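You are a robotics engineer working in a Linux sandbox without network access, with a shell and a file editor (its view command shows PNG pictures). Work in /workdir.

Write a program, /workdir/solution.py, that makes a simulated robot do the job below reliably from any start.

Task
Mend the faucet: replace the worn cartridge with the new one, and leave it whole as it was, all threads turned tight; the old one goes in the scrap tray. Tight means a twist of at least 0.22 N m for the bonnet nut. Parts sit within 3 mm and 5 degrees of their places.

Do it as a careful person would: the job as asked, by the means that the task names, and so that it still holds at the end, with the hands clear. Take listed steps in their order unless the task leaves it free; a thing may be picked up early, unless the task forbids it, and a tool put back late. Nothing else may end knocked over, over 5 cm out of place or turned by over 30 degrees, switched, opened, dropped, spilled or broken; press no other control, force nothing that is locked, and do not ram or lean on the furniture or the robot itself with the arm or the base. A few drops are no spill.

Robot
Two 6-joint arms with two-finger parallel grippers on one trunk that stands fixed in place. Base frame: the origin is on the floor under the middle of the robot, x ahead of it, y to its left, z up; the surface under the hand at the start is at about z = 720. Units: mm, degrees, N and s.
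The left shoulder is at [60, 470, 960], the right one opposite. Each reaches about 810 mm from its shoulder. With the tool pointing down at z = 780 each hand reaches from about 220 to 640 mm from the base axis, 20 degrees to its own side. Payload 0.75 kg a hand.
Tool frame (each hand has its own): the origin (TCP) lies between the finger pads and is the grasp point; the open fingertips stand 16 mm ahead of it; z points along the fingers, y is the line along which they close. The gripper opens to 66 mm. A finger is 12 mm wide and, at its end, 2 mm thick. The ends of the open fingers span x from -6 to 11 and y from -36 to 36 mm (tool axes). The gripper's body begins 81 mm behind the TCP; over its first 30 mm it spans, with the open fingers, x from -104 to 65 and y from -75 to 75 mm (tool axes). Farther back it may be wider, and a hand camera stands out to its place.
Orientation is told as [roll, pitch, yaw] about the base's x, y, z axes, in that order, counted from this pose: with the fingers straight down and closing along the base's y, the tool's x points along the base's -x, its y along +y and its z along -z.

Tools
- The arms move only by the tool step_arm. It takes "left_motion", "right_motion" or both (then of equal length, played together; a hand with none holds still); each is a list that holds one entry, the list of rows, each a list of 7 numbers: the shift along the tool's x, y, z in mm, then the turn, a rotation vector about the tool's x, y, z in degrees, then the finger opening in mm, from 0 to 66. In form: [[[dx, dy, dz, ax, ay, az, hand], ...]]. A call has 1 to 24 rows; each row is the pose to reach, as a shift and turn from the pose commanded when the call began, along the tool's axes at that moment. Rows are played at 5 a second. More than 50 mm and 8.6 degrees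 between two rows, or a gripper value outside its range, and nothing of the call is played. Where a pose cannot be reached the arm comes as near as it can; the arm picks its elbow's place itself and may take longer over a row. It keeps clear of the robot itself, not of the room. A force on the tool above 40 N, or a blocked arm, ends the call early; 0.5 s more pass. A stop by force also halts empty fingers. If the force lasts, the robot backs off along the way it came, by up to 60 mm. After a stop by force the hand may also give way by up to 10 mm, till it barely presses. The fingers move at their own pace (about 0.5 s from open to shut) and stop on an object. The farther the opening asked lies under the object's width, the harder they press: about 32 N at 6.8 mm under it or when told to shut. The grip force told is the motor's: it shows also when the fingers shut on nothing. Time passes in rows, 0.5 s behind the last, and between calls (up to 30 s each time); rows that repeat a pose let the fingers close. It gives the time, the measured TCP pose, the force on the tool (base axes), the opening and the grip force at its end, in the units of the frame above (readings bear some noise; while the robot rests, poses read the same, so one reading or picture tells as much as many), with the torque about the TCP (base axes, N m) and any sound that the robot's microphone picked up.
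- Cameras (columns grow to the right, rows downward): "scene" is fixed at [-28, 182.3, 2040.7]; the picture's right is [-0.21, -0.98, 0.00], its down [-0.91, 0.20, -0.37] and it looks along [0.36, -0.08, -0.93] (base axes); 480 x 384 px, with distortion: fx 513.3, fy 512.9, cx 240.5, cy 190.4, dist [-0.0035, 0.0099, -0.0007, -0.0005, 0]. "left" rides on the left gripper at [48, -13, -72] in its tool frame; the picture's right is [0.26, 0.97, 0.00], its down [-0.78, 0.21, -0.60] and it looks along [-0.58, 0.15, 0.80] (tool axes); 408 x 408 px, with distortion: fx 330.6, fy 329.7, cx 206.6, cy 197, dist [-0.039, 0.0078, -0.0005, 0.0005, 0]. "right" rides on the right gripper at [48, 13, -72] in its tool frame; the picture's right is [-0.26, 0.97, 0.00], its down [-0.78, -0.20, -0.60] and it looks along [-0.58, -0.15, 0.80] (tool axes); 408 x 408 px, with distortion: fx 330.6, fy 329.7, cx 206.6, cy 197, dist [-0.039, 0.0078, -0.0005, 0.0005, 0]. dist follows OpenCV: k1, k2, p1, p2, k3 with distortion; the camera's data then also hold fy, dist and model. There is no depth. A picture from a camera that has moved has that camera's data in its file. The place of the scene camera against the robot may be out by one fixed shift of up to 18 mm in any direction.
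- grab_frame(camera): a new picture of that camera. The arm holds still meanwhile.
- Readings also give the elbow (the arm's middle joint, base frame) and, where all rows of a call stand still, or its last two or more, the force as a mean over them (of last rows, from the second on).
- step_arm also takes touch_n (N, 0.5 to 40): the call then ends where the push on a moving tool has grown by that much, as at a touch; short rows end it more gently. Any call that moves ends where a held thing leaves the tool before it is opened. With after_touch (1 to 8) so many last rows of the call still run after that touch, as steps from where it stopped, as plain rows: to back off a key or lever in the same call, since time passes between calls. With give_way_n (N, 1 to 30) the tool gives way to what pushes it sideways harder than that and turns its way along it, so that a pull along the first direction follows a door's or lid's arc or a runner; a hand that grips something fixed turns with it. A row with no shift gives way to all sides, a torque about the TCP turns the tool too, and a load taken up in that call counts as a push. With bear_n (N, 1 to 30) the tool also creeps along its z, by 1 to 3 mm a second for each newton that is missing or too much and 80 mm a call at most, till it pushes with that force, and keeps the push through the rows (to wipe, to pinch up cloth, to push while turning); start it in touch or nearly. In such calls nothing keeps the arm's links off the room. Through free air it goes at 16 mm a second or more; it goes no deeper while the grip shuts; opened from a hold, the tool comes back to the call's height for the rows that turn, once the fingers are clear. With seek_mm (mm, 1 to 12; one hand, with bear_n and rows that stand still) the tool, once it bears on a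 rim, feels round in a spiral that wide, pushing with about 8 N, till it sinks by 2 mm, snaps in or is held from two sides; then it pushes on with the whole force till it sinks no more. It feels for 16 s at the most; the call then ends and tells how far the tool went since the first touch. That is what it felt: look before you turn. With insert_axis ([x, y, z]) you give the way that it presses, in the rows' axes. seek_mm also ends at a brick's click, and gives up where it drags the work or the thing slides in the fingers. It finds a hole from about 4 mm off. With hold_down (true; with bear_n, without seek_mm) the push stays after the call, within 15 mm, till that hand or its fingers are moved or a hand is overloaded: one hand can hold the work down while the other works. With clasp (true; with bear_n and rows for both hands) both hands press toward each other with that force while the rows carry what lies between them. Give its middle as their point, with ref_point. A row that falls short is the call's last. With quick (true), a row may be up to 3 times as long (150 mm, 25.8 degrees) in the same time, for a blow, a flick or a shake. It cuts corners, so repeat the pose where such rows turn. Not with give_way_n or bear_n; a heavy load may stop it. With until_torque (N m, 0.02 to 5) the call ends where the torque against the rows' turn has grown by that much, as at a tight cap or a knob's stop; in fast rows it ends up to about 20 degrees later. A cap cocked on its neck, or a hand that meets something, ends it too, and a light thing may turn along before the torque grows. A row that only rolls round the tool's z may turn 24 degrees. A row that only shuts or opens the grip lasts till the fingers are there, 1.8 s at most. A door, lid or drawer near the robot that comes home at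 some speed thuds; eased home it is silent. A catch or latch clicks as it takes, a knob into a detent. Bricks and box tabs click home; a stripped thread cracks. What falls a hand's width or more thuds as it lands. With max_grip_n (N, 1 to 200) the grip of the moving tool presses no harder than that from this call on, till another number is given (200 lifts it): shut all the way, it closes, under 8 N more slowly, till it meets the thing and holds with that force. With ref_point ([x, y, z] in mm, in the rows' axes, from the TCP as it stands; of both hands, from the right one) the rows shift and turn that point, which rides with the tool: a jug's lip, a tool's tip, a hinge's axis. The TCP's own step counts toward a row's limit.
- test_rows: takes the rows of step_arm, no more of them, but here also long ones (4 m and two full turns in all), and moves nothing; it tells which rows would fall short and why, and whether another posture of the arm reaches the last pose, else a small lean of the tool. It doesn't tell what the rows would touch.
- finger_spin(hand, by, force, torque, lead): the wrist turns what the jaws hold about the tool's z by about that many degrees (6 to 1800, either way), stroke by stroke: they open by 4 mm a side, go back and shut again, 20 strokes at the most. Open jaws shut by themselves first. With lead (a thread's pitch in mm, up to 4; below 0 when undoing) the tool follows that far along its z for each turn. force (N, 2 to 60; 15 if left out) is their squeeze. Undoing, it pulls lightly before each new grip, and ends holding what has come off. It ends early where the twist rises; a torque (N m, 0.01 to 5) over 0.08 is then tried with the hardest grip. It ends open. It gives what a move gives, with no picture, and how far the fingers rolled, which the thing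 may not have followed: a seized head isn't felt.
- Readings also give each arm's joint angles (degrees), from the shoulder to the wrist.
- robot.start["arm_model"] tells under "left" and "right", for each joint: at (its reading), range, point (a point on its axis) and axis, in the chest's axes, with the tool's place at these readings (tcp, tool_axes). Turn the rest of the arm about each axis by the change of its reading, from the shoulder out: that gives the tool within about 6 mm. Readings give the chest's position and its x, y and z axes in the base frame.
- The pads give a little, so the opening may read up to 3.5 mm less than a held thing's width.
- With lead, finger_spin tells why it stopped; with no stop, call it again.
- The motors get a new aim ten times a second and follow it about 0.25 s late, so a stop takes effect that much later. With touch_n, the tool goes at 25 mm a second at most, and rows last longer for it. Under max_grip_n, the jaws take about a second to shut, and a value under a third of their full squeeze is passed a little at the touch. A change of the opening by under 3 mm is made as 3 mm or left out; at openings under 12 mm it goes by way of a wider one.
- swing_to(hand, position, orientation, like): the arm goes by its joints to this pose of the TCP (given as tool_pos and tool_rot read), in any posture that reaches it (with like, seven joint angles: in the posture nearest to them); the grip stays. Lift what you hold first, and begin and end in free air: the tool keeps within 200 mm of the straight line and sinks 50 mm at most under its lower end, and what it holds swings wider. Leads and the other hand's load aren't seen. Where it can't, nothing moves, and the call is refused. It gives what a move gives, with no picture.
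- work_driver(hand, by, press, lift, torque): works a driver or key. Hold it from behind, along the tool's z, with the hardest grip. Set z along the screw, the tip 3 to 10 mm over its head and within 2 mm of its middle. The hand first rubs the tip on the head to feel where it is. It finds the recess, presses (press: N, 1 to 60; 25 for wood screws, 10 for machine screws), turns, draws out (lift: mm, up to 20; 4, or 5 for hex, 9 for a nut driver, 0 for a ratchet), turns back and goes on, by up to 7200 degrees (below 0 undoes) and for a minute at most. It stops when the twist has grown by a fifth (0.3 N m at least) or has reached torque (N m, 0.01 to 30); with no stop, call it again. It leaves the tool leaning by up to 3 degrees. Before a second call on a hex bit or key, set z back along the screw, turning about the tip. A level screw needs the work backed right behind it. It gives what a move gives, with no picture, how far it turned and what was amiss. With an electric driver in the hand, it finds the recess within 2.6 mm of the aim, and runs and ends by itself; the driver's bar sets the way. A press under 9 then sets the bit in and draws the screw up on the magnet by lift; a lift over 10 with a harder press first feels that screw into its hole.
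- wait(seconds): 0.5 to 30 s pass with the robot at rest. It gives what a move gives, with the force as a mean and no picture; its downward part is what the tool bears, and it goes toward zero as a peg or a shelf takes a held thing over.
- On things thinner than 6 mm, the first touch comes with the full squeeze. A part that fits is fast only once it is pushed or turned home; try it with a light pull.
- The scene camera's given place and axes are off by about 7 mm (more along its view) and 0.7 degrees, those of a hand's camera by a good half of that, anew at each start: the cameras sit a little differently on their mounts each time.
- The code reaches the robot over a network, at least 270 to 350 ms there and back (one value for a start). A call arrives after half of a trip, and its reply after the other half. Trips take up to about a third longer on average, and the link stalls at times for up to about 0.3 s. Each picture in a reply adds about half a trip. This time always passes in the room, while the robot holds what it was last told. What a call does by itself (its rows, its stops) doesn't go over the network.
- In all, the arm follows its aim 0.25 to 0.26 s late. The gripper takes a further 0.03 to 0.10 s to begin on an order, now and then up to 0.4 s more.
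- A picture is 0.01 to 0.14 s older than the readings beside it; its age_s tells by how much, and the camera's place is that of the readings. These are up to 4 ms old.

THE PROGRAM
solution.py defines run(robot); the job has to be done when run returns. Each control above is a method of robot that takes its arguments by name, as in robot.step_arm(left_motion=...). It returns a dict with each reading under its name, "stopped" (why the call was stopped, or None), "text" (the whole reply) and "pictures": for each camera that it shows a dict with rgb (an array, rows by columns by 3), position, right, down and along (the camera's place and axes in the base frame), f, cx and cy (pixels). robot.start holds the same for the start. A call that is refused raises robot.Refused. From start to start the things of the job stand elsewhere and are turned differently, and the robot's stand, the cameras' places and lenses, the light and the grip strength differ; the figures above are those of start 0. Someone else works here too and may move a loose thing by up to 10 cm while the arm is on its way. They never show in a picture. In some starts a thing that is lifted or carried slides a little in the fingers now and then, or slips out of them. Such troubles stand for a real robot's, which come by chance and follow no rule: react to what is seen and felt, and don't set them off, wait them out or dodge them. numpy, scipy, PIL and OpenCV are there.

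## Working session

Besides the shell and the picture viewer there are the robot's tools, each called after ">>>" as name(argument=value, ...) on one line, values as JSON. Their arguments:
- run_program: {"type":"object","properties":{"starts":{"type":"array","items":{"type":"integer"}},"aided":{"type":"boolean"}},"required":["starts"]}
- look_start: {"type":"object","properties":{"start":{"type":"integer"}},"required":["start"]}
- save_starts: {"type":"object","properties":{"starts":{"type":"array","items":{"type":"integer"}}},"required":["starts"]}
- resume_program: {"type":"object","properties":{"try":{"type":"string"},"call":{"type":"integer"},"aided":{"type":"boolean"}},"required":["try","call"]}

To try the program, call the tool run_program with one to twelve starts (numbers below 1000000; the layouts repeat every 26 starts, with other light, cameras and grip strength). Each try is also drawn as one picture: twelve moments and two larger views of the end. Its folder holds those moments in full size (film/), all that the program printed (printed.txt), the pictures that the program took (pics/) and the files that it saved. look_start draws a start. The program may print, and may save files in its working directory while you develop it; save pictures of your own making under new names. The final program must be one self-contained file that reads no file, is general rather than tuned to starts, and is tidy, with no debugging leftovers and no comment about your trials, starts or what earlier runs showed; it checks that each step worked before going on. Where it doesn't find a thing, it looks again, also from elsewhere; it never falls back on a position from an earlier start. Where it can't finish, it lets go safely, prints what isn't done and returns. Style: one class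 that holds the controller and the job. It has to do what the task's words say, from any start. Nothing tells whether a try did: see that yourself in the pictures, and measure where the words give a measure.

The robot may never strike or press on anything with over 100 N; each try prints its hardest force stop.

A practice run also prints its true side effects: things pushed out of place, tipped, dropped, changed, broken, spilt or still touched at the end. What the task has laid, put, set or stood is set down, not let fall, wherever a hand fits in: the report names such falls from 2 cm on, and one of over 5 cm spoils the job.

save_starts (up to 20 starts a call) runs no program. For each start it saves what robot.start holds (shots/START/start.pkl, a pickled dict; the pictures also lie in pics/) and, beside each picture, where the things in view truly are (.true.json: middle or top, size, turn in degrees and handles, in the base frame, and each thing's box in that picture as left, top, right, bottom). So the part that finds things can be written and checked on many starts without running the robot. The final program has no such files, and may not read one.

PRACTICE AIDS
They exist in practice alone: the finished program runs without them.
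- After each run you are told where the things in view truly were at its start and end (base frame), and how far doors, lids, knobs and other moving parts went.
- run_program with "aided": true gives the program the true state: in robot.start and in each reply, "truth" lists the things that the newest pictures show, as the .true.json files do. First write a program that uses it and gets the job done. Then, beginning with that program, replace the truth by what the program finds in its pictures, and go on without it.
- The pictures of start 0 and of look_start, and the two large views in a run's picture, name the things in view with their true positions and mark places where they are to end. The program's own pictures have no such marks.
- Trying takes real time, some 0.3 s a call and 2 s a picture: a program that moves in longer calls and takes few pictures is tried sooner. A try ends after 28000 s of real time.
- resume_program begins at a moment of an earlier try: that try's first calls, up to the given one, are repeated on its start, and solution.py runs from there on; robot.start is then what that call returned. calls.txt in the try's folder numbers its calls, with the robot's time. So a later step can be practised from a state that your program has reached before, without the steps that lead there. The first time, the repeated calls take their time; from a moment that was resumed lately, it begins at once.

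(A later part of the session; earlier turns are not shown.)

```bash
cd /workdir; ls; ls src dev; wc -l src/*; cat src/p1.py
```

```text
dev
pics
runs
shots
solution.py
src
start0
v
dev:
__pycache__
a1.py
a10.py
a11.py
a12.py
a13.py
a14.py
a2.py
a3.py
a4.py
a5.py
a6.py
a7.py
a8.py
a9.py
ba.py
ba4.pkl
build.py
c4.py
ds.py
e1.py
e10.py
e11.py
e12.py
e2.py
e3.py
e4.py
e5.py
e6.py
e7.py
e8.py
e9.py
ef.py
g1.npy
g1.py
g2.py
hx.py
kin.py
lib0.py
prog.py
sh.py
sm.py
t1.py
vz.py
x1.py
x2.py
x3.py

src:
p1.py
p2.py
p3.py
p4.py
  551 src/p1.py
  170 src/p2.py
  232 src/p3.py
  200 src/p4.py
 1153 total
"""Mend a faucet: strip it, scrap the worn cartridge, fit the new one and build it up again.

Units are mm, degrees and N. Poses are 4 x 4 matrices. A part's frame has its origin in the
middle of its underside, z up, and x toward its key or handle.
"""
import itertools
from types import SimpleNamespace

import cv2
import numpy as np
from scipy.optimize import least_squares
from scipy.spatial.transform import Rotation

TABLE = 720.0
HANDS = ("left", "right")
JOINTS = [0, 1, 3, 4, 5, 6]
UP = np.array([0.0, 0.0, 1.0])
FINGERS_DOWN = np.diag([-1.0, 1.0, -1.0, 1.0])
ALONE = np.eye(4)
STIFFNESS = np.array([1.6, 1.75, 2.2, 0.3, 0.6, 0.13])  # of the joints, N m a degree
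WRIST = 200.0  # from the wrist's centre to the TCP
REACH = 596.0  # from the shoulder to the wrist's centre
OPEN = 66.0
# How far an arm may be off: joint zeros, shift and tilt of its foot, shift and turn of its camera.
ARM_ERROR = np.array([1.5, 1.2, 1.2, 3, 3, 2, 3, 3, 3, .3, .3, .1, 4, 4, 5, .4, .4, .4])


# ---------------------------------------------------------------- poses

def pose(shift=(0, 0, 0), turn=(0, 0, 0)):
    matrix = np.eye(4)
    matrix[:3, :3] = cv2.Rodrigues(np.radians(np.asarray(turn, float)))[0]
    matrix[:3, 3] = shift
    return matrix


def from_axes(place, axes):
    return pose(place, Rotation.from_matrix(np.array(axes, float).T).as_rotvec(degrees=True))


def upright(place, yaw=0.0):
    return pose(place, (0, 0, yaw))


def inverse(matrix):
    return np.linalg.inv(matrix)


def carry(matrix, points):
    return np.asarray(points, float) @ matrix[:3, :3].T + matrix[:3, 3]


def raised(matrix, height):
    return pose((0, 0, height)) @ matrix


def rotvec(matrix):
    return Rotation.from_matrix(matrix[:3, :3]).as_rotvec(degrees=True)


def nudged(matrix, step):
    """The pose shifted and turned along its own axes."""
    return matrix @ pose(step[:3], step[3:])


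def between(first, second):
    """The step that takes the first pose to the second, along the first one's axes."""
    step = inverse(first) @ second
    return np.r_[step[:3, 3], rotvec(step)]


def gap_to(first, second):
    """The shift and turn from the first pose to the second, along the base's axes."""
    return np.r_[second[:3, 3] - first[:3, 3], rotvec(second @ inverse(first))]


def yaw_of(matrix):
    return np.degrees(np.arctan2(matrix[1, 0] - matrix[0, 1], matrix[0, 0] + matrix[1, 1]))


def tilt_of(matrix):
    return np.degrees(np.arccos(np.clip(matrix[2, 2], -1, 1)))


def wrapped(angle):
    return (angle + 180) % 360 - 180


def norm(vector, axis=None):
    return np.linalg.norm(vector, axis=axis)


# ---------------------------------------------------------------- shapes

def rectangle(x0, x1, y0, y1):
    return [(x0, y0), (x1, y0), (x1, y1), (x0, y1)]


def turned(corners, angle):
    return [tuple(carry(upright((0, 0, 0), angle), (x, y, 0))[:2]) for x, y in corners]


# wall: (radius, z) up the outside. hole: (radius, z of its floor). rings: edges (radius, z, x, y).
# blocks: (corners, bottom, top, rise along x, which edges show: top, bottom, vertical).
# berth: how much more room the arms give it.
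CARTRIDGE = dict(
    wall=[(17.5, 0), (17.5, 34.5), (12, 34.6), (12, 49.5)],
    rings=[(17.5, 3, 0, 0), (17.5, 34.5, 0, 0), (12, 49.5, 0, 0)],
    blocks=[(rectangle(-5, 5, -5, 5), 49.5, 75.9, 0, "tbv"), (rectangle(16, 20.4, -2.3, 2.3), 1, 32.5, 0, "tv")])
SHAPES = dict(
    faucet=dict(
        wall=[(36, 38.6), (36, 42), (28.4, 47), (28.4, 120), (22.9, 120.1), (22.9, 129)],
        hole=(18.3, 95.4),
        rings=[(36, 38.6, 0, 0), (28.4, 120, 0, 0), (22.9, 129, 0, 0), (18.3, 126.6, 0, 0),
               (3.2, 95.4, -3.8, 7), (3.2, 95.4, -3.8, -7)],
        blocks=[(rectangle(-59.3, 59.3, -84.6, 84.6), 14, 38.6, 0, "t"),
                (rectangle(-80, 80, 45, 80), 0, 14, 0, ""), (rectangle(-80, 80, -80, -45), 0, 14, 0, ""),
                (turned(rectangle(20, 160, -11, 11), -68), 75, 118, 0, "")]),
    lever=dict(
        wall=[(21.8, 0), (21.8, 21.4), (16.9, 28.8)],
        rings=[(21.8, 0, 0, 0), (21.8, 21.4, 0, 0), (16.9, 28.8, 0, 0), (2.9, 28.8, 0, 5), (2.9, 28.8, 0, -5)],
        blocks=[(rectangle(15, 82, -9.3, 9.3), 16, 22.3, 0.11, "t")]),
    dome=dict(
        wall=[(28.4, 0), (28.4, 25), (24.4, 30), (13.3, 32)],
        hole=(13.3, -1),
        rings=[(28.4, 0, 0, 0), (28.4, 25, 0, 0), (24.4, 30, 0, 0), (13.3, 32, 0, 0)]),
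    nut=dict(
        wall=[(25.5, 0), (25.5, 11.4)],
        hole=(12.4, -1),
        rings=[(25.5, 0, 0, 0), (25.5, 11.4, 0, 0), (12.4, 22.4, 0, 0)],
        blocks=[([turned([(20.8, 0)], a)[0] for a in range(0, 360, 60)], 10, 22.4, 0, "t")]),
    worn=CARTRIDGE,
    new=CARTRIDGE,
    tray=dict(
        blocks=[(rectangle(-65, 65, 45, 50), 0, 28, 0, "t"), (rectangle(-65, 65, -50, -45), 0, 28, 0, "t"),
                (rectangle(60, 65, -50, 50), 0, 28, 0, "t"), (rectangle(-65, -60, -50, 50), 0, 28, 0, "t")]),
    leaflet=dict(blocks=[(rectangle(0, 302, -210, 210), -60, 0, 0, "")], berth=18),
    table=dict(blocks=[(rectangle(-2000, 2000, -2000, 2000), -200, 0, 0, "")], berth=-4),
    trunk=dict(blocks=[(rectangle(-250, 185, -590, 590), 790, 840, 0, "")], berth=10))

# seat: height of its underside on the faucet. entry: how far above the seat it first meets its fit.
# grip: height of the TCP above its underside. width: what the jaws close on.
# turns: how the hand may be turned on it, the best first. vague: how little its own turn is known.
PARTS = dict(
    lever=dict(seat=153.0, entry=17.5, grip=21.0, width=43.6, vague=8,
               turns=(0, 25, -25, 180, 155, -155, 50, -50, 130, -130)),
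    dome=dict(seat=120.0, entry=12.5, grip=25.0, width=56.8, vague=0.01, turns=sorted(range(-160, 181, 20), key=abs)),
    nut=dict(seat=121.0, entry=11.0, grip=21.0, width=51.0, vague=17, turns=sorted(range(-160, 181, 20), key=abs)),
    worn=dict(seat=94.5, entry=34.5, grip=69.0, width=10.0, vague=25, turns=(0, 90, -90, 180)),
    new=dict(seat=94.5, entry=34.5, grip=69.0, width=10.0, vague=25, turns=(0, 90, -90, 180)))
NAMES = dict(lever="lever", dome="dome", nut="bonnet nut", worn="worn cartridge", new="new cartridge", tray="scrap tray")
ROUND = ("dome", "nut")
CARTRIDGES = ("worn", "new")


def finger_shape(width):
    """The edges of the two fingers that the hand's camera sees, in the tool frame."""
    lines = []
    for side in (-1, 1):
        flip = np.array([1, side, 1])
        inner = width / 2 + 0.05
        lines += [(flip * (8.6, inner + 3.1, 13), flip * (12.6, inner + 11.8, -7)),
                  (flip * (7.0, inner, 16), flip * (-0.8, inner, 16)),
                  (flip * (-2.8, inner + 0.3, 13), flip * (-19.6, inner + 5.0, -34))]
    return dict(lines=lines)


def outline(shape, eye):
    """Points on a shape's edges and contours as seen from the eye, with the edges' directions."""
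    points, along = [], []
    lines = list(shape.get("lines", []))
    for radius, z, x, y in shape.get("rings", []):
        t = np.linspace(0, 2 * np.pi, max(16, int(2.5 * radius)), endpoint=False)
        points.append(np.c_[x + radius * np.cos(t), y + radius * np.sin(t), z + 0 * t])
        along.append(np.c_[-np.sin(t), np.cos(t), 0 * t])
    wall = shape.get("wall", [])
    for (r0, z0), (r1, z1) in zip(wall, wall[1:]):
        if z1 - z0 > 9 and r0 == r1:
            spread = np.arccos(min(1, r0 / (np.hypot(*eye[:2]) + 1e-6)))
            for t in np.arctan2(eye[1], eye[0]) + np.array([-spread, spread]):
                lines.append([(r0 * np.cos(t), r0 * np.sin(t), z) for z in (z0, z1)])
    for corners, bottom, top, rise, shown in shape.get("blocks", []):
        for a, b in zip(corners, corners[1:] + corners[:1]):
            for kind, ends in (("t", ((a, top), (b, top))), ("b", ((a, bottom), (b, bottom))),
                               ("v", ((a, bottom), (a, top)))):
                if kind in shown:
                    lines.append([(x, y, z + rise * x) for (x, y), z in ends])
    for a, b in np.array(lines, float):
        count = max(2, int(0.7 * norm(b - a) ** 0.8))
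        points.append(a + np.linspace(0, 1, count + 2)[1:-1, None] * (b - a))
        along.append(np.tile((b - a) / norm(b - a), (count, 1)))
    return np.vstack(points), np.vstack(along)


def inside(shape, points, skin=0.3):
    x, y, z = np.moveaxis(points, -1, 0)
    radius = np.hypot(x, y)
    solid = np.zeros(x.shape, bool)
    if "wall" in shape:
        r, h = np.array(shape["wall"], float).T
        solid = (z > h[0] + skin) & (z < h[-1] - skin) & (radius < np.interp(z + skin, h, r) - skin)
    for corners, bottom, top, rise, _ in shape.get("blocks", []):
        block = (z - rise * x > bottom + skin) & (z - rise * x < top - skin)
        for (xa, ya), (xb, yb) in zip(corners, corners[1:] + corners[:1]):
            block &= (xb - xa) * (y - ya) - (yb - ya) * (x - xa) > skin * np.hypot(xb - xa, yb - ya)
        solid |= block
    if "hole" in shape:
        solid &= (radius > shape["hole"][0] + skin) | (z < shape["hole"][1] - skin)
    return solid


def hidden(points, eye, solids):
    """Which points one of the solids (shape, pose) hides from the eye."""
    toward = (eye - points) / norm(eye - points, 1)[:, None]
    rays = points[:, None] + np.r_[1:12:1.5, 13:40:3, 40:190:6][None, :, None] * toward[:, None]
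    covered = np.zeros(len(points), bool)
    for shape, place in solids:
        covered |= inside(shape, carry(inverse(place), rays)).any(1)
    return covered


# ---------------------------------------------------------------- pictures

def camera_pose(picture):
    return from_axes(picture["position"], [picture[key] for key in ("right", "down", "along")])


def make_view(picture, camera):
    """A picture made ready for measuring: its edge strengths and its colours with the cast taken out."""
    rgb = cv2.GaussianBlur(np.float32(picture["rgb"]), (0, 0), 0.8)
    gx, gy = (cv2.Scharr(rgb, -1, *order, scale=1 / 32) for order in ((1, 0), (0, 1)))
    lit = rgb[rgb.min(2) > 0.5 * np.percentile(rgb.min(2), 80)]
    return dict(
        camera=camera,
        focus=np.array([picture["f"], picture.get("fy", picture["f"])]),
        centre=np.array([picture["cx"], picture["cy"]]),
        dist=np.array(picture.get("dist", np.zeros(5)), float),
        colour=rgb / np.float32(np.median(lit, 0)),
        tensor=np.dstack([(gx * gx - gy * gy).mean(2), 2 * (gx * gy).mean(2)]),
        grain=max(2.5, 2.2 * float(np.median(np.sqrt((gx * gx + gy * gy).mean(2))))),
        free=np.pad(np.ones(np.array(rgb.shape[:2]) - 6, np.float32), 3))


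def project(view, points):
    local = carry(inverse(view["camera"]), points)
    x, y = np.moveaxis(np.clip(local[..., :2] / np.maximum(local[..., 2:], 1), -1.5, 1.5), -1, 0)
    k1, k2, p1, p2, k3 = view["dist"]
    r = x * x + y * y
    scale = 1 + r * (k1 + r * (k2 + r * k3))
    bent = np.stack([x * scale + 2 * p1 * x * y + p2 * (r + 2 * x * x),
                     y * scale + p1 * (r + 2 * y * y) + 2 * p2 * x * y], -1)
    return bent * view["focus"] + view["centre"]


def sight_line(view, pixel):
    flat = np.array([[(pixel - view["centre"]) / view["focus"]]])
    return view["camera"][:3, :3] @ np.r_[cv2.undistortPoints(flat, np.eye(3), view["dist"]).ravel(), 1]


def on_level(view, pixel, z):
    """Where the line of sight through a pixel meets the height z."""
    eye, line = view["camera"][:3, 3], sight_line(view, pixel)
    return eye + line * (z - eye[2]) / min(line[2], -1e-3)


def sample(image, pixels):
    flat = np.float32(pixels).reshape(-1, 2)
    grid = np.pad(flat, ((0, -len(flat) % 1024 or 1024), (0, 0))).reshape(-1, 1024, 2)
    values = cv2.remap(image, grid, None, cv2.INTER_LINEAR).reshape(-1, *image.shape[2:])
    return values[:len(flat)].reshape(*pixels.shape[:-1], *image.shape[2:])


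def across(tensor, normal):
    """The strength of edges that have this normal."""
    nx, ny = np.moveaxis(normal, -1, 0)
    return np.sqrt(np.maximum(tensor[..., 0] * (nx * nx - ny * ny) + tensor[..., 1] * 2 * nx * ny, 0))


def drawn(view, place, points, along):
    """Where edge points fall in the picture, and the edges' normals there."""
    pixels = project(view, carry(place, points))
    tangent = project(view, carry(place, points + 0.2 * along)) - pixels
    return pixels, tangent[:, ::-1] * (1, -1) / (norm(tangent, 1)[:, None] + 1e-9)


def seen_edges(view, group, place, blockers):
    """The edge points of a rigid group of (shape, pose) that nothing solid hides, in the group's frame."""
    eye = carry(inverse(place), view["camera"][:3, 3])
    edges = [(local, *outline(shape, carry(inverse(local), eye))) for shape, local in group]
    points = np.vstack([carry(local, p) for local, p, _ in edges])
    along = np.vstack([t @ local[:3, :3].T for local, _, t in edges])
    shown = ~hidden(points, eye, group + [(shape, inverse(place) @ at) for shape, at in blockers])
    return points[shown], along[shown]


def nearest_edges(view, pixels, normals, reach):
    """For each point: how far along its normal the likeliest edge lies, and how clear that edge is."""
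    steps = np.arange(-reach - 1, reach + 1.1, 0.5)
    scan = pixels[:, None] + steps[None, :, None] * normals[:, None]
    sideways = normals[:, None, ::-1] * (1, -1)
    profile = sum(across(sample(view["tensor"], scan + k * sideways), normals[:, None]) for k in (-1.2, 0, 1.2)) / 3
    profile = (profile[:, :-2] + 2 * profile[:, 1:-1] + profile[:, 2:]) / 4
    before, peak, after, steps = profile[:, :-2], profile[:, 1:-1], profile[:, 2:], steps[2:-2]
    clear = peak ** 2 / (peak ** 2 + view["grain"] ** 2) * ((peak >= before) & (peak > after))
    best = np.arange(len(pixels)), (clear * np.exp(-(steps / reach) ** 2)).argmax(1)
    bend = np.minimum(before[best] - 2 * peak[best] + after[best], -1e-6)
    return steps[best[1]] + np.clip(0.25 * (before[best] - after[best]) / bend, -0.5, 0.5), clear[best]


def refine(view, group, start, expected, spread, blockers=()):
    """Pull a pose onto the picture's edges. Gives the pose, its covariance and the share of edges found."""
    place, prior = start, np.diag(1 / np.square(spread))
    for reach, renew in ((6, True), (4, False), (3, True), (2, False), (2, False)):
        if renew:
            points, along = seen_edges(view, group, place, blockers)
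            free = sample(view["free"], project(view, carry(place, points))) > 0.9
            if free.sum() < 20:
                return dict(pose=start, cov=inverse(prior), support=0.0, shown=0.0)
            points, along = points[free], along[free]
        pixels, normals = drawn(view, place, points, along)
        offsets, clear = nearest_edges(view, pixels, normals, reach)
        slopes = np.array([((project(view, carry(nudged(place, step), points)) - pixels) * normals).sum(1) * 100
                           for step in np.eye(6) / 100]).T
        step, pull = np.zeros(6), prior @ between(place, expected)
        for softness in (0.5, 0.5, 0.3, 0.3, 0.3):
            misfit = offsets - slopes @ step
            weights = clear / (1 + (misfit / (softness * reach)) ** 2) ** 2
            information = slopes.T @ (slopes * weights[:, None]) + prior
            step = np.linalg.solve(information, slopes.T @ (weights * offsets) + pull)
        place = nudged(place, step)
    return dict(pose=place, cov=inverse(information), support=float(np.mean(clear * (abs(misfit) < 1))),
                shown=float(free.mean()))


def edge_maps(view, margin=120):
    """For twelve directions: how much an edge near each pixel stands out from its surroundings."""
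    if "maps" not in view:
        maps = []
        for angle in np.radians(np.arange(0, 180, 15)):
            strength = np.float32(across(view["tensor"], np.array([np.cos(angle), np.sin(angle)]))) ** 2
            clear = cv2.dilate(strength / (strength + 2 * view["grain"] ** 2), np.ones((2, 2)), anchor=(0, 0))
            contrast = cv2.GaussianBlur(clear, (0, 0), 1) - cv2.GaussianBlur(clear, (0, 0), 7)
            maps.append(np.pad(contrast * view["free"], margin))
        view["maps"] = np.array(maps)
    return view["maps"], margin


def search(view, group, expected, spread, window, tries, blockers=()):
    """Slide the outlines of poses near the expected one over the picture. Gives (score, pose), best first."""
    points, along = seen_edges(view, group, expected, blockers)
    if len(points) < 20:
        return []
    thin = max(1, len(points) // 160)
    points, along = points[::thin], along[::thin]
    maps, margin = edge_maps(view)
    patches = np.lib.stride_tricks.sliding_window_view(maps, (2 * window + 1,) * 2, (1, 2))
    steps = np.random.default_rng(0).uniform(-1.8, 1.8, (tries, 6)) * spread
    steps[0] = 0
    middle, results = points.mean(0), []
    anchor = carry(expected, middle)
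    for step in steps:
        place = nudged(expected, step)
        depth = anchor - view["camera"][:3, 3]
        depth /= norm(depth)
        centre = anchor + depth * (depth @ (place[:3, 3] - expected[:3, 3]))
        place[:3, 3] += centre - carry(place, middle)
        pixels, normals = drawn(view, place, points, along)
        u, v = np.clip(np.int32(np.round(pixels)) + margin - window, 0, np.array(patches.shape[2:0:-1]) - 1).T
        bins = np.int32(np.round(np.degrees(np.arctan2(normals[:, 1], normals[:, 0])) / 15)) % 12
        votes = patches[bins, v, u].mean(0)
        dv, du = np.unravel_index(votes.argmax(), votes.shape)
        results.append((float(votes.max()), place, centre, np.array([du, dv]) - window))
    best = []
    for score, place, centre, shift in sorted(results, key=lambda result: -result[0])[:4]:
        pixel = project(view, centre)
        distance = carry(inverse(view["camera"]), centre)[2]
        best.append((score, pose((sight_line(view, pixel + shift) - sight_line(view, pixel)) * distance) @ place))
    return best


def locate(view, group, expected, spread, window, tries, blockers=()):
    """The pose near the expected one that the picture's edges bear out best."""
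    starts = [expected] + [place for _, place in search(view, group, expected, spread, window, tries, blockers)]
    fits = [refine(view, group, start, expected, spread, blockers) for start in starts]
    return max(fits, key=lambda fit: fit["support"] * min(1, 0.5 + fit["shown"]))


def tints(view):
    """How red, blue and yellow each pixel is."""
    if "tints" not in view:
        r, g, b = np.moveaxis(view["colour"], -1, 0)
        level = view["colour"].max(2) + 0.15
        view["tints"] = dict(red=(r - g - np.maximum(g - b, 0)) / level, blue=(b - r) / level,
                             yellow=(np.minimum(r, 1.3 * g) - b) / level)
    return view["tints"]


def blobs(mask, least):
    """(pixel, area) of a mask's patches, the largest first."""
    count, _, stats, centres = cv2.connectedComponentsWithStats(np.uint8(mask))
    found = [(centres[i], stats[i, 4]) for i in range(1, count) if stats[i, 4] >= least]
    return sorted(found, key=lambda blob: -blob[1])


def lever_dots(view, z):
    """Poses of a lever whose red and blue dots would lie at the height z."""
    reds, blues = (blobs(tints(view)[name] * view["free"] > 0.22, 6)[:25] for name in ("red", "blue"))
    found = []
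    for (red, red_area), (blue, blue_area) in itertools.product(reds, blues):
        a, b = on_level(view, red, z), on_level(view, blue, z)
        size = 2 * np.sqrt(red_area / np.pi) / (norm(red - blue) + 1e-6)
        misfit = abs(np.log(norm(b - a) / 10 + 1e-6)) + abs(np.log(red_area / blue_area)) / 3 + abs(size - 0.58)
        if misfit < 0.7:
            yaw = np.degrees(np.arctan2(b[1] - a[1], b[0] - a[0])) - 90
            found.append((misfit, upright((a + b) / 2 - 28.8 * UP, yaw)))
    return [place for _, place in sorted(found, key=lambda item: item[0])]


PLAN_CORNER, PLAN_CELL, PLAN_SIZE = np.array([150.0, -600.0]), 4.0, (190, 300)


def plan_of(view, image, z):
    """An image of the view laid out on the level z, with x down the rows and y along them."""
    cells = np.stack(np.indices(PLAN_SIZE), -1) * PLAN_CELL + PLAN_CORNER
    return sample(image, project(view, np.dstack([cells, np.full(PLAN_SIZE, z)])))


def match_patches(plan, patches, yaws, count=1, allowed=1):
    """Where on a plan a pattern of weighted rectangles (x0, x1, y0, y1, weight) answers best."""
    half = int(max(np.hypot(max(map(abs, p[:2])), max(map(abs, p[2:4]))) for p in patches) / PLAN_CELL) + 1
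    grid = np.dstack([*(np.indices((2 * half + 1,) * 2) - half) * PLAN_CELL, np.zeros((2 * half + 1,) * 2)])
    answers = []
    for yaw in yaws:
        x, y, _ = np.moveaxis(carry(upright((0, 0, 0), -yaw), grid), -1, 0)
        masks = [((x >= x0) & (x <= x1) & (y >= y0) & (y <= y1), weight) for x0, x1, y0, y1, weight in patches]
        kernel = sum(mask * weight / mask.sum() for mask, weight in masks)
        answers.append(cv2.filter2D(np.float32(plan), -1, np.float32(kernel)))
    best, turn, found = np.max(answers, 0) * allowed, np.argmax(answers, 0), []
    for _ in range(count):
        cell = np.unravel_index(best.argmax(), best.shape)
        found.append((float(best[cell]), upright((*(np.array(cell) * PLAN_CELL + PLAN_CORNER), TABLE), yaws[turn[cell]])))
        cv2.circle(best, (int(cell[1]), int(cell[0])), 30, -1, -1)
    return found


def framed(half_x, half_y, rim, weight):
    """A rectangle that counts for a place, in a frame that counts against it."""
    x, y = half_x + rim, half_y + rim
    return [(-half_x, half_x, -half_y, half_y, 1), (half_x + 6, x, -y, y, -weight / 4), (-x, -half_x - 6, -y, y, -weight / 4),
            (-x, x, half_y + 6, y, -weight / 4), (-x, x, -y, -half_y - 6, -weight / 4)]


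def faucet_guesses(view):
    """(strength, place) where the faucet may stand: on a slab thick with dark specks, with plain table round it."""
    colour = plan_of(view, view["colour"], TABLE + 39)
    grey = cv2.GaussianBlur(np.log(colour.max(2) + 0.3), (0, 0), 1.2)
    xx, yy, xy = (cv2.Sobel(grey, -1, *order) for order in ((2, 0), (0, 2), (1, 1)))
    specks = np.clip((xx + yy) / 2 - np.hypot((xx - yy) / 2, xy), 0.02, 0.12) * 100
    plain = (np.ptp(colour, axis=2) < 0.15) & (cv2.erode(plan_of(view, view["free"], TABLE + 39), np.ones((7, 7))) > 0.9)
    return match_patches(np.where(plain, specks, 2), framed(62, 85, 70, 1), range(0, 180, 15), 3)


def leaflet_guess(view, faucet):
    """(score, pose) of the leaflet: a white sheet that leans back behind the faucet, brighter than what surrounds it."""
    white = cv2.morphologyEx(view["colour"].min(2), cv2.MORPH_CLOSE, np.ones((3, 3)))
    table = np.median(sample(white, project(view, carry(faucet, [(x, y, 0) for x in range(-120, 121, 30)
                                                                for y in (-250, -200, -150, 150, 200, 250)]))))
    paper = np.tanh(np.log(white / table + 1e-3) / 0.25).clip(0) * view["free"] + 0.5 * (1 - view["free"])
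    rim = ([(0, y, 1, 0) for y in range(-200, 201, 25)]
           + [(x, 210 * side, 0, -side) for x in range(20, 200, 25) for side in (-1, 1)])
    pairs = np.array([[(x + k * dx, y + k * dy, 0) for x, y, dx, dy in rim] for k in (10, -10)], float)
    feet = np.array([(x, y, 0) for x in range(-330, -80, 8) for y in range(-240, 241, 8)], float)
    feet, best = feet @ faucet[:3, :3].T + faucet[:3, 3], (-1, None)
    for yaw in yaw_of(faucet) + np.arange(144, 217, 3):
        lean = upright((0, 0, 0), yaw) @ pose(turn=(0, -61.3, 0))
        inner, outer = sample(paper, project(view, carry(lean, pairs)[:, None] + feet[:, None]))
        scores = (inner - outer).mean(1)
        best = max(best, (float(scores.max()), pose(feet[scores.argmax()]) @ lean), key=lambda guess: guess[0])
    return best


def tray_guess(view):
    red = plan_of(view, np.float32(tints(view)["red"] > 0.25), TABLE + 20)
    return match_patches(red, framed(62, 47, 30, 0.5), range(0, 180, 5))[0]


def tinted_spots(view, tint, z):
    """(strength, place) of the patches of a tint that have about the size of a part, the strongest first."""
    plan = plan_of(view, np.float32(np.clip(tints(view)[tint], 0, 0.6)), z)
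    return match_patches(plan, framed(14, 14, 40, 1), [0], 4)


def tint_share(view, tint, points):
    """The share of these points, as far as the view shows them, that have a tint; None if it shows too few."""
    pixels = project(view, points)
    shown = sample(view["free"], pixels) > 0.9
    return float(np.mean(sample(np.float32(tints(view)[tint]), pixels)[shown] > 0.2)) if shown.sum() > 3 else None


def keyed(view, place, blockers):
    """Of the four turns that a cartridge's square stem allows, the one that its red rib bears out."""
    rib = [(20.4, y, z) for y in (-1, 1) for z in range(6, 33, 5)] + [(x, y, 32.5) for x in (18.5, 19.5) for y in (-1, 0, 1)]
    scores = []
    for turn in (0, 90, 180, 270):
        turned_place = place @ pose(turn=turn * UP)
        points = carry(turned_place, rib)
        points = points[~hidden(points, view["camera"][:3, 3], [(CARTRIDGE, turned_place), *blockers])]
        share = tint_share(view, "red", points) if len(points) else None
        scores.append((0.3 if share is None else share - 0.1 / len(points), turned_place))
    return max(scores, key=lambda item: item[0])


def looks_right(view, name, place):
    """Whether a thing at this pose has the colour that it should have."""
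    tint, radius, z = dict(new=("blue", 15, 34.5), worn=("blue", 15, 34.5), nut=("yellow", 16, 22.4),
                           dome=("yellow", 19, 31), lever=("yellow", 12, 29), tray=("red", 40, 4))[name]
    share = tint_share(view, tint, carry(place, [(*turned([(radius, 0)], a)[0], z) for a in range(0, 360, 15)]))
    return share is None or (share > 0.4) == (name in ("new", "nut", "tray"))


def find_part(view, name, expected, spread, window, blockers):
    """The fit of a thing near its expected pose, or None."""
    group = [(SHAPES[name], ALONE)]
    fit = locate(view, group, expected, np.array(spread, float), window, 40, blockers)
    if name in CARTRIDGES:
        key, place = keyed(view, fit["pose"], blockers)
        fit = dict(refine(view, group, place, place, np.array(spread, float), blockers), key=key)
    return fit if fit["support"] > 0.45 and fit["shown"] > 0.3 and looks_right(view, name, fit["pose"]) else None


def standing_guesses(view, name, around, blockers):
    """Poses at which a thing may stand on the table about a place, the likeliest first."""
    if name == "lever":
        return lever_dots(view, TABLE + 28.8)[:3]
    if name == "tray":
        return [tray_guess(view)[1]]
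    found = []
    for x, y in itertools.product(range(-160, 161, 40), repeat=2):
        spot = np.array([around[0] + x, around[1] + y, TABLE])
        distance = norm(spot - view["camera"][:3, 3])
        if sample(view["free"], project(view, spot + [[0, 0, 25]]))[0] > 0.5:
            found += search(view, [(SHAPES[name], ALONE)], upright(spot), np.array([0, 0, 0, 0, 0, PARTS[name]["vague"]]),
                            int(24 * view["focus"][0] / distance), 6, blockers)[:1]
    found = [(score, place) for score, place in found if looks_right(view, name, place)]
    return [upright((*place[:2, 3], TABLE), yaw_of(place)) for _, place in sorted(found, key=lambda item: -item[0])[:4]]


def grasps(name, tilts):
    """Poses of the tool in a part's frame, the best first."""
    return [upright((PARTS[name]["grip"] - 10) * UP, turn) @ pose(turn=(0, tilt, 0)) @ pose(10 * UP, (180, 0, 0))
            for tilt in tilts for turn in PARTS[name]["turns"]]
```

```bash
cd /workdir; cat src/p2.py; cat src/p3.py
```

```text
def mask_fingers(view, tool, width):
    """Leave the hand's own fingers out of what is measured in a view."""
    ends = project(view, carry(tool, finger_shape(width)["lines"]))
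    covered = np.zeros(view["free"].shape, np.uint8)
    for front, tip, back in ends.reshape(2, 3, 2, 2):
        far = [a + 700 * (b - a) / norm(b - a) for a, b in (front, back)]
        cv2.fillConvexPoly(covered, cv2.convexHull(np.int32([*far, front[0], *tip, back[0]])), 1)
    view["free"] *= 1 - cv2.dilate(covered, np.ones((7, 7)))


# ---------------------------------------------------------------- arms

def read_tool(reply, hand):
    turn = Rotation.from_euler("xyz", reply[hand + "_tool_rot"], degrees=True).as_rotvec(degrees=True)
    return pose(reply[hand + "_tool_pos"], turn) @ FINGERS_DOWN


def make_arm(start, hand):
    """An arm's build and state.

    q: its joints as read. aim: the pose its motors aim at. trim: how far the joints have lately
    fallen short. error: how its true build differs from the told one. hold: the held part's pose in the tool frame.
    """
    model, chest = start["arm_model"][hand], from_axes(start["chest position"], start["chest axes"])
    axes = np.array(model["axis"])[JOINTS] @ chest[:3, :3].T
    points, zero = carry(chest, model["point"])[JOINTS], np.array(model["at"])[JOINTS]
    tool = read_tool(start, hand)
    return SimpleNamespace(
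        hand=hand, axes=axes / norm(axes, 1)[:, None], points=points, shoulder=points[1], zero=zero,
        limits=np.array(model["range"])[JOINTS].T, home=chest @ from_axes(model["tcp"], model["tool_axes"]),
        mount=inverse(tool) @ camera_pose(start["pictures"][hand]), error=np.zeros(18), sightings=[],
        q=zero, aim=tool, anchored=False, trim=np.zeros(6), opening=OPEN, width=OPEN, held=None, hold=None)


def chain(arm, q):
    """The tool's pose as the motors tell it, its Jacobian (for degrees), and a point on each joint's axis."""
    frame, axes, points = np.eye(4), [], []
    for axis, point, angle in zip(arm.axes, arm.points, q - arm.zero):
        axes.append(frame[:3, :3] @ axis)
        points.append(frame[:3, :3] @ point + frame[:3, 3])
        turn = pose(turn=axis * angle)
        turn[:3, 3] = point - turn[:3, :3] @ point
        frame = frame @ turn
    tool = frame @ arm.home
    return tool, np.vstack([np.radians(np.cross(axes, tool[:3, 3] - points).T), np.transpose(axes)]), points


def joint_step(arm, q, target, weights, damping):
    """The change of the joints that takes the told pose toward a target, each joint held back by its damping."""
    tool, jacobian, _ = chain(arm, q)
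    scale = np.asarray(weights, float)[:, None]
    slopes = np.vstack([jacobian * scale, np.eye(6) * damping])
    return np.linalg.lstsq(slopes, np.r_[gap_to(tool, target) * weights, np.zeros(6)])[0]


def fused(arm, q, tool):
    """The joints that fit both their own readings and the reading of the tool's pose."""
    return q + joint_step(arm, q, tool, (4, 4, 4, 20, 20, 20), 28)


def solve(arm, target, q):
    """The joints near q at which the motors tell this pose."""
    for _ in range(30):
        step = joint_step(arm, q, target, np.ones(6), 0.01)
        q = q + step * min(1, 20 / (abs(step).max() + 1e-9))
        if abs(step).max() < 0.01:
            break
    return q


def foot(arm, error):
    return pose(arm.shoulder + error[6:9], error[9:12]) @ pose(-arm.shoulder)


def true_tool(arm, q=None, error=None):
    q, error = arm.q if q is None else q, arm.error if error is None else error
    return foot(arm, error) @ chain(arm, q + error[:6])[0]


def stretch(arm, tool):
    return norm(carry(tool, (0, 0, -WRIST)) - carry(foot(arm, arm.error), arm.shoulder))


def joints_for(arm, tool, near=None):
    """The joints that truly bring the tool to this pose, elbow up, or None where it is out of reach."""
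    if not 190 < stretch(arm, tool) < REACH + (0 if near is None else 6):
        return None
    target, fresh = inverse(foot(arm, arm.error)) @ tool, near is None
    if fresh:
        near = np.array([0.0, 25, 70, 0, 85, 0])
        a, b = (carry(p, (0, 0, -WRIST)) - arm.shoulder for p in (chain(arm, near)[0], target))
        near[0] = arm.axes[0, 2] * np.degrees(np.arctan2(a[0] * b[1] - a[1] * b[0], a[:2] @ b[:2]))
        last, jacobian, _ = chain(arm, near)
        near[5] = yaw_of(inverse(last) @ target) * np.sign(jacobian[3:, 5] @ last[:3, 2])
    q = solve(arm, target, near) - arm.error[:6]
    if fresh:
        q[5] = wrapped(q[5])
    room = np.minimum(q - arm.limits[0], arm.limits[1] - q)
    fine = room.min() > (7 if fresh else 0) and q[4] > 12 and norm(between(true_tool(arm, q), tool)) < 0.1
    return q if fine else None


def slack(arm, q, sense):
    """How far the aim must lie from the joints to move each one down (-1) or up (1), or to hold it still (0)."""
    out = norm((carry(chain(arm, q)[0], (0, 0, -WRIST)) - arm.shoulder)[:2]) / 500
    sag = np.array([0, -1.55 * out, -0.33, 0, 0, 0])
    friction = np.array([0.18, 0.45 + 0.75 * out, 0.42, 0.17, 0.22, 0.2])
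    return sag + sense * friction + arm.trim


def bend(arm, q, force):
    """How far the joints' aims must lead them for the tool to push upward with this force."""
    return np.degrees(chain(arm, q)[1][2]) * force / 1000 / STIFFNESS


def eased(count):
    return (1 - np.cos(np.pi * np.arange(1, count + 1) / count)) / 2


def hand_points(hand, width):
    """Points on the fingers, the gripper's body, the camera and the wrist, in the tool frame."""
    fingers = [(x, side * y, z) for side in (-1, 1) for z in (16, 5, -10, -25, -40, -60)
               for x in (-2 - 0.36 * (16 - z), 3, 8 + 0.2 * (16 - z)) for y in (width / 2, width / 2 + 2 + 0.44 * (16 - z))]
    body = [(x, y, z) for x in np.linspace(-104, 65, 10) for y in np.linspace(-75, 75, 9) for z in (-81, -111)]
    camera = [(48 + x, (-13 if hand == "left" else 13) + y, z)
              for x in (-15, 5, 25) for y in (-22, 0, 22) for z in (-60, -85)]
    wrist = [(x, y, z) for x in (-50, 0, 50) for y in (-50, 0, 50) for z in (-140, -170, -200)]
    return np.array(fingers + body + camera + wrist, float)


def arm_points(arm, q, extra):
    """Points on an arm from its elbow to the extra ones, which are given in the tool frame."""
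    tool, elbow = true_tool(arm, q), chain(arm, q)[2][2]
    forearm = elbow + np.linspace(0, 1, 8)[:, None] * (carry(tool, (0, 0, -WRIST)) - elbow)
    return np.vstack([carry(tool, extra), forearm - 40 * UP])


def tipped(arm, tool, pivot, angle):
    """The tool's pose swung about a point, its wrist toward the arm's shoulder."""
    outward = np.r_[(pivot - arm.shoulder)[:2], 0]
    return pose(pivot, np.cross(outward / norm(outward), UP) * angle) @ pose(-pivot) @ tool


def lifted_joints(arm, q, height):
    """The joints with the tool raised to a height, and drawn in as far as the arm's length demands."""
    tool = true_tool(arm, q)
    if tool[2, 3] >= height:
        return q
    tool[2, 3] = height
    while stretch(arm, tool) > REACH - 5:
        inward = (arm.shoulder - carry(tool, (0, 0, -WRIST)))[:2]
        tool[:2, 3] += 6 * inward / norm(inward)
    return joints_for(arm, tool, q)


def paced(arm, start, end, pace=1.0):
    """A smooth path from one set of joint angles to another, in rows that the robot takes."""
    step = between(chain(arm, start)[0], chain(arm, end)[0])
    length = max(norm(step[:3]) / 28, norm(step[3:]) / 5.2, abs(end - start).max() / 5.2) / pace
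    stops = np.linspace(start, end, int(length / 17) + 2)
    count = max(2, int(length / (len(stops) - 1)) + 1)
    return [[a + (b - a) * t for t in eased(count)] for a, b in zip(stops, stops[1:])]


def sighting(view, fit, q):
    """What a calibration needs of a fit: the joints (None for the fingers), the pose as the camera saw it, its weight."""
    cov = 4 * fit["cov"] + np.diag(np.square([0.3, 0.3, 0.3, 0.1, 0.1, 0.1]))
    return q, inverse(view["camera"]) @ fit["pose"], inverse(np.linalg.cholesky(cov))


class FaucetRepair:
    """Drives the two arms, keeps track of where the things are, and does the job."""

    def __init__(self, robot):
        self.robot = robot
        self.arms = [make_arm(robot.start, hand) for hand in HANDS]
        self.main = self.arms[0]
        self.places = dict(table=pose(TABLE * UP), trunk=ALONE)
        self.fitted = ["worn", "nut", "dome", "lever"]
        self.done = 0

    # ------------------------------------------------------------ motors

    def read(self, arm, reply):
        arm.q = fused(arm, np.array(reply[arm.hand + "_joint angles"], float)[JOINTS], read_tool(reply, arm.hand))
        arm.width = reply[arm.hand + "_width"]
        arm.twist = reply[arm.hand + "_moment"][2]

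    def send(self, arm, rows, **options):
        """Play rows of steps from the present aim. Tells whether they ran to their end."""
        motion = [[[*map(float, row), float(arm.opening)] for row in rows]]
        reply = self.robot.step_arm(**{arm.hand + "_motion": motion}, **options)
        self.read(arm, reply)
        whole = not reply["stopped"] and "out of reach" not in reply["text"]
        arm.aim = nudged(arm.aim, rows[-1]) if whole else read_tool(reply, arm.hand)
        arm.anchored &= whole
        if arm.held and arm.width < PARTS[arm.held]["width"] - 7:
            self.lose(arm)
        return whole

    def lose(self, arm):
        name, arm.held = arm.held, None
        if name not in self.fitted:
            self.places[name] = upright((*true_tool(arm)[:2, 3], TABLE))
        raise RuntimeError("the %s has slipped out of the fingers" % NAMES[name])

    def aim_at(self, arm, path):
        """Give the motors these joint angles to aim at, one a row, with more rows where a step is too long."""
        aims = [arm.aim]
        for q in path:
            last = aims[-1]
            step = between(last, chain(arm, q)[0])
            count = int(max(norm(step[:3]) / 48, norm(step[3:]) / 8.4)) + 1
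            aims += [nudged(last, step * k / count) for k in range(1, count + 1)]
        return all(self.send(arm, [between(arm.aim, aim) for aim in aims[k:k + 24]]) for k in range(1, len(aims), 24))

    def anchor(self, arm):
        """Make sure of what the motors aim at, which is unknown at first and after a stop."""
        if not arm.anchored:
            arm.trim = np.zeros(6)
            q = arm.q + slack(arm, arm.q, 0)
            aim = chain(arm, q)[0]
            turn = Rotation.from_matrix((aim @ FINGERS_DOWN)[:3, :3]).as_euler("xyz", degrees=True)
            reply = self.robot.swing_to(hand=arm.hand, position=aim[:3, 3].tolist(), orientation=turn.tolist(),
                                        like=np.insert(q, 2, 0).tolist())
            self.read(arm, reply)
            arm.aim, arm.anchored = aim, True

    def follow(self, arm, path):
        """Move the joints along a path, leading each by its slack, and leave them resting in its middle."""
        sense, aims = np.zeros(6), []
        for before, q in zip([arm.q] + path, path):
            sense = np.clip(sense + (q - before) / 0.04, -1, 1)
            aims.append(q + slack(arm, q, sense))
        return self.aim_at(arm, aims + aims[-1:] * 2 + [path[-1] + slack(arm, path[-1], 0)])

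    def settle(self, arm, tool, within):
        """Nudge the joints in free air till the tool is about that near to a pose, by the wrist if that will do."""
        weights = np.array([1, 1, 0.5, 1, 1, 1]) / within
        for _ in range(6):
            if abs(gap_to(true_tool(arm), tool) * weights).max() < 1:
                return
            for still in ([0, 1, 2], [1, 2], [2], []):
                damping = np.where(np.isin(range(6), still), 1e3, 0.1)
                target = chain(arm, arm.q)[0] @ inverse(true_tool(arm)) @ tool
                goal = arm.q + joint_step(arm, arm.q, target, weights * (2, 2, 1, 1, 1, 1), damping)
                if abs(gap_to(true_tool(arm, goal), tool) * weights).max() < 0.7:
                    break
            moved = abs(goal - arm.q) > 0.04
            self.follow(arm, [goal])
            arm.trim += 0.5 * moved * np.clip(goal - arm.q, -0.5, 0.5)

    def glide(self, arm, tool):
        """Move the tool along a straight line to a pose."""
        start = true_tool(arm)
        step = between(start, tool)
        path = [arm.q]
        for t in eased(int(max(norm(step[:3]) / 12, norm(step[3:]) / 4)) + 2):
            path.append(joints_for(arm, nudged(start, step * t), path[-1]))
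            if path[-1] is None:
                raise RuntimeError("a straight move runs out of reach")
        return self.follow(arm, path[1:])

    def bear(self, arm, tool, most):
        """Work straight up or down to a pose, pushing harder while something resists. Gives the way that is left."""
        way, force, stride = np.sign(tool[2, 3] - true_tool(arm)[2, 3]), 0.0, 5.0
        left = way * (tool[2, 3] - true_tool(arm)[2, 3])
        for _ in range(40):
            step = min(left, stride)
            q = joints_for(arm, raised(tool, way * (step - left)), arm.q)
            if q is None or left < 1:
                break
            lead = bend(arm, q, way * force)
            aim = q + lead + slack(arm, q, np.clip((q + lead - arm.q) / 0.15, -1, 1))
            whole = self.aim_at(arm, [aim] * 2)
            before, left = left, way * (tool[2, 3] - true_tool(arm)[2, 3])
            stride = 5.0 if before - left > 0.35 * step else 2.5
            if not whole or (stride < 5 and force >= most):
                break
            if stride < 5:
                force = min(most, force + 2 + force / 6)
        self.relax(arm)
        return left

    def relax(self, arm):
        self.aim_at(arm, [arm.q + slack(arm, arm.q, 0)])

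    def roll(self, arm, angle, rate, **options):
        """Turn the tool about its own axis, clockwise from above, by so many degrees a row."""
        count = int(abs(angle) / rate) + 1
        return self.send(arm, [(0, 0, 0, 0, 0, angle * k / count) for k in range(1, count + 1)], **options)

    def room(self, arm, way):
        """How far the wrist can still roll clockwise (way 1) or back (way -1)."""
        way *= np.sign(arm.axes[5] @ arm.home[:3, 2])
        return way * (arm.limits[int(way > 0), 5] - arm.q[5]) - 9

    def set_jaws(self, arm, opening, **options):
        arm.opening = opening
        self.send(arm, [np.zeros(6)] * 2, **options)

    def grip(self, arm, name):
        """Shut the jaws on a part and make sure that they have it."""
        self.set_jaws(arm, 0)
        if not -4.5 < arm.width - PARTS[name]["width"] < 2.5:
            raise RuntimeError("the fingers have missed the " + NAMES[name])
        arm.held, arm.hold = name, inverse(true_tool(arm)) @ self.places[name]
        arm.hold[1, 3] = 0

    def let_go(self, arm):
        if arm.held and arm.held not in self.fitted:
            self.places[arm.held] = true_tool(arm) @ arm.hold
        arm.held = None
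        self.set_jaws(arm, OPEN)

    # ------------------------------------------------------------ keeping clear

    def solids(self, *but):
        """(shape, pose) of the things that stand about."""
        gone = but + tuple(arm.held for arm in self.arms)
        return [(SHAPES[name], place) for name, place in self.places.items() if name not in gone]

    def clear(self, arm, path, margins, load=None, but=()):
        """Whether the arm keeps these margins to all things at these joint angles. load: (part, its pose in the tool)."""
        load = load or (arm.held and (arm.held, arm.hold))
        extra = hand_points(arm.hand, OPEN)
        if load:
            extra = np.vstack([extra, carry(load[1], outline(SHAPES[load[0]], UP)[0][::3])])
        points = np.array([arm_points(arm, q, extra) for q in path])
        skin = -np.reshape(margins, (-1, 1))
        return not any(inside(shape, carry(inverse(place), points), skin - shape.get("berth", 0)).any()
                       for shape, place in self.solids(*but))

    def route(self, arm, goal):
        """The lowest way for the joints to the goal that clears all things, as its corners."""
        for height in (0, 800, 840, 880, 920, 960, 1000, 1040, 1080, 1120):
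            corners = [arm.q, lifted_joints(arm, arm.q, height), lifted_joints(arm, goal, height), goal]
            if any(q is None for q in corners):
                continue
            path = [q for a, b in zip(corners, corners[1:]) for leg in paced(arm, a, b, 0.5) for q in leg]
            spots = np.array([true_tool(arm, q)[:3, 3] for q in path])
            away = np.minimum(norm(spots - spots[0], 1), norm(spots - spots[-1], 1))
            high = spots[:, 2].min() > min(spots[0, 2], spots[-1, 2]) - 8
            if high and self.clear(arm, path, np.minimum(0.4 * away, 22)):
                return corners
        raise RuntimeError("there is no clear way for the %s arm" % arm.hand)

    def travel(self, arm, goal):
        """Take the arm to these joint angles, over whatever stands in the way, with the other one drawn back."""
        for other in self.arms:
            if other is not arm and not np.allclose(goal, self.berth(arm)):
                self.park(other)
        for pace in (1, 0.5, 0.3):
            self.anchor(arm)
            arm.trim = np.zeros(6)
            corners = self.route(arm, goal)
            legs = [leg for a, b in zip(corners, corners[1:]) if a is not b for leg in paced(arm, a, b, pace)]
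            if all(self.follow(arm, leg) for leg in legs):
                return
        raise RuntimeError("the %s arm is stopped on its way" % arm.hand)

    def berth(self, arm):
        """The joints that draw an arm back in front of its shoulder, out of the way and out of the picture."""
        return joints_for(arm, upright(arm.shoulder + (200, 0.05 * arm.shoulder[1], 100)) @ FINGERS_DOWN)

    def park(self, arm):
        if abs(self.berth(arm) - arm.q).max() > 8:
            self.travel(arm, self.berth(arm))

    # ------------------------------------------------------------ seeing

    def scene(self):
        picture = self.robot.grab_frame(camera="scene")["pictures"]["scene"]
        return make_view(picture, camera_pose(picture))

    def look(self, arm, fingers=False):
        """A view from a hand's camera. It can also serve to measure where the camera sits on the hand."""
        picture = self.robot.grab_frame(camera=arm.hand)["pictures"][arm.hand]
        arm.q = fused(arm, arm.q, camera_pose(picture) @ inverse(arm.mount))
        tool = true_tool(arm)
        view = make_view(picture, tool @ nudged(arm.mount, arm.error[12:]))
        if fingers:
            fit = locate(view, [(finger_shape(arm.width), np.eye(4))], tool, np.array([4, 4, 5, .4, .4, .4]), 28, 40)
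            if fit["support"] > 0.5:
                tool = fit["pose"]
                arm.sightings.append(sighting(view, fit, None))
        mask_fingers(view, tool, arm.width)
        return view

    def face(self, arm, point, distance, side, lean=0):
        """Bring a hand's camera to where it sees a point from a distance and a side. Tells whether it can."""
        spot, outward = carry(arm.mount, np.array([0, -0.25, 0.97]) * distance), point - arm.shoulder
        tool = upright(point, np.degrees(np.arctan2(outward[1], outward[0])) + side) @ FINGERS_DOWN @ pose(-spot)
        for angle in range(lean, 61, 5):
            q = joints_for(arm, tipped(arm, tool, point, angle))
            if q is not None and self.clear(arm, [q], 25):
                self.travel(arm, q)
                return True
        return False
```

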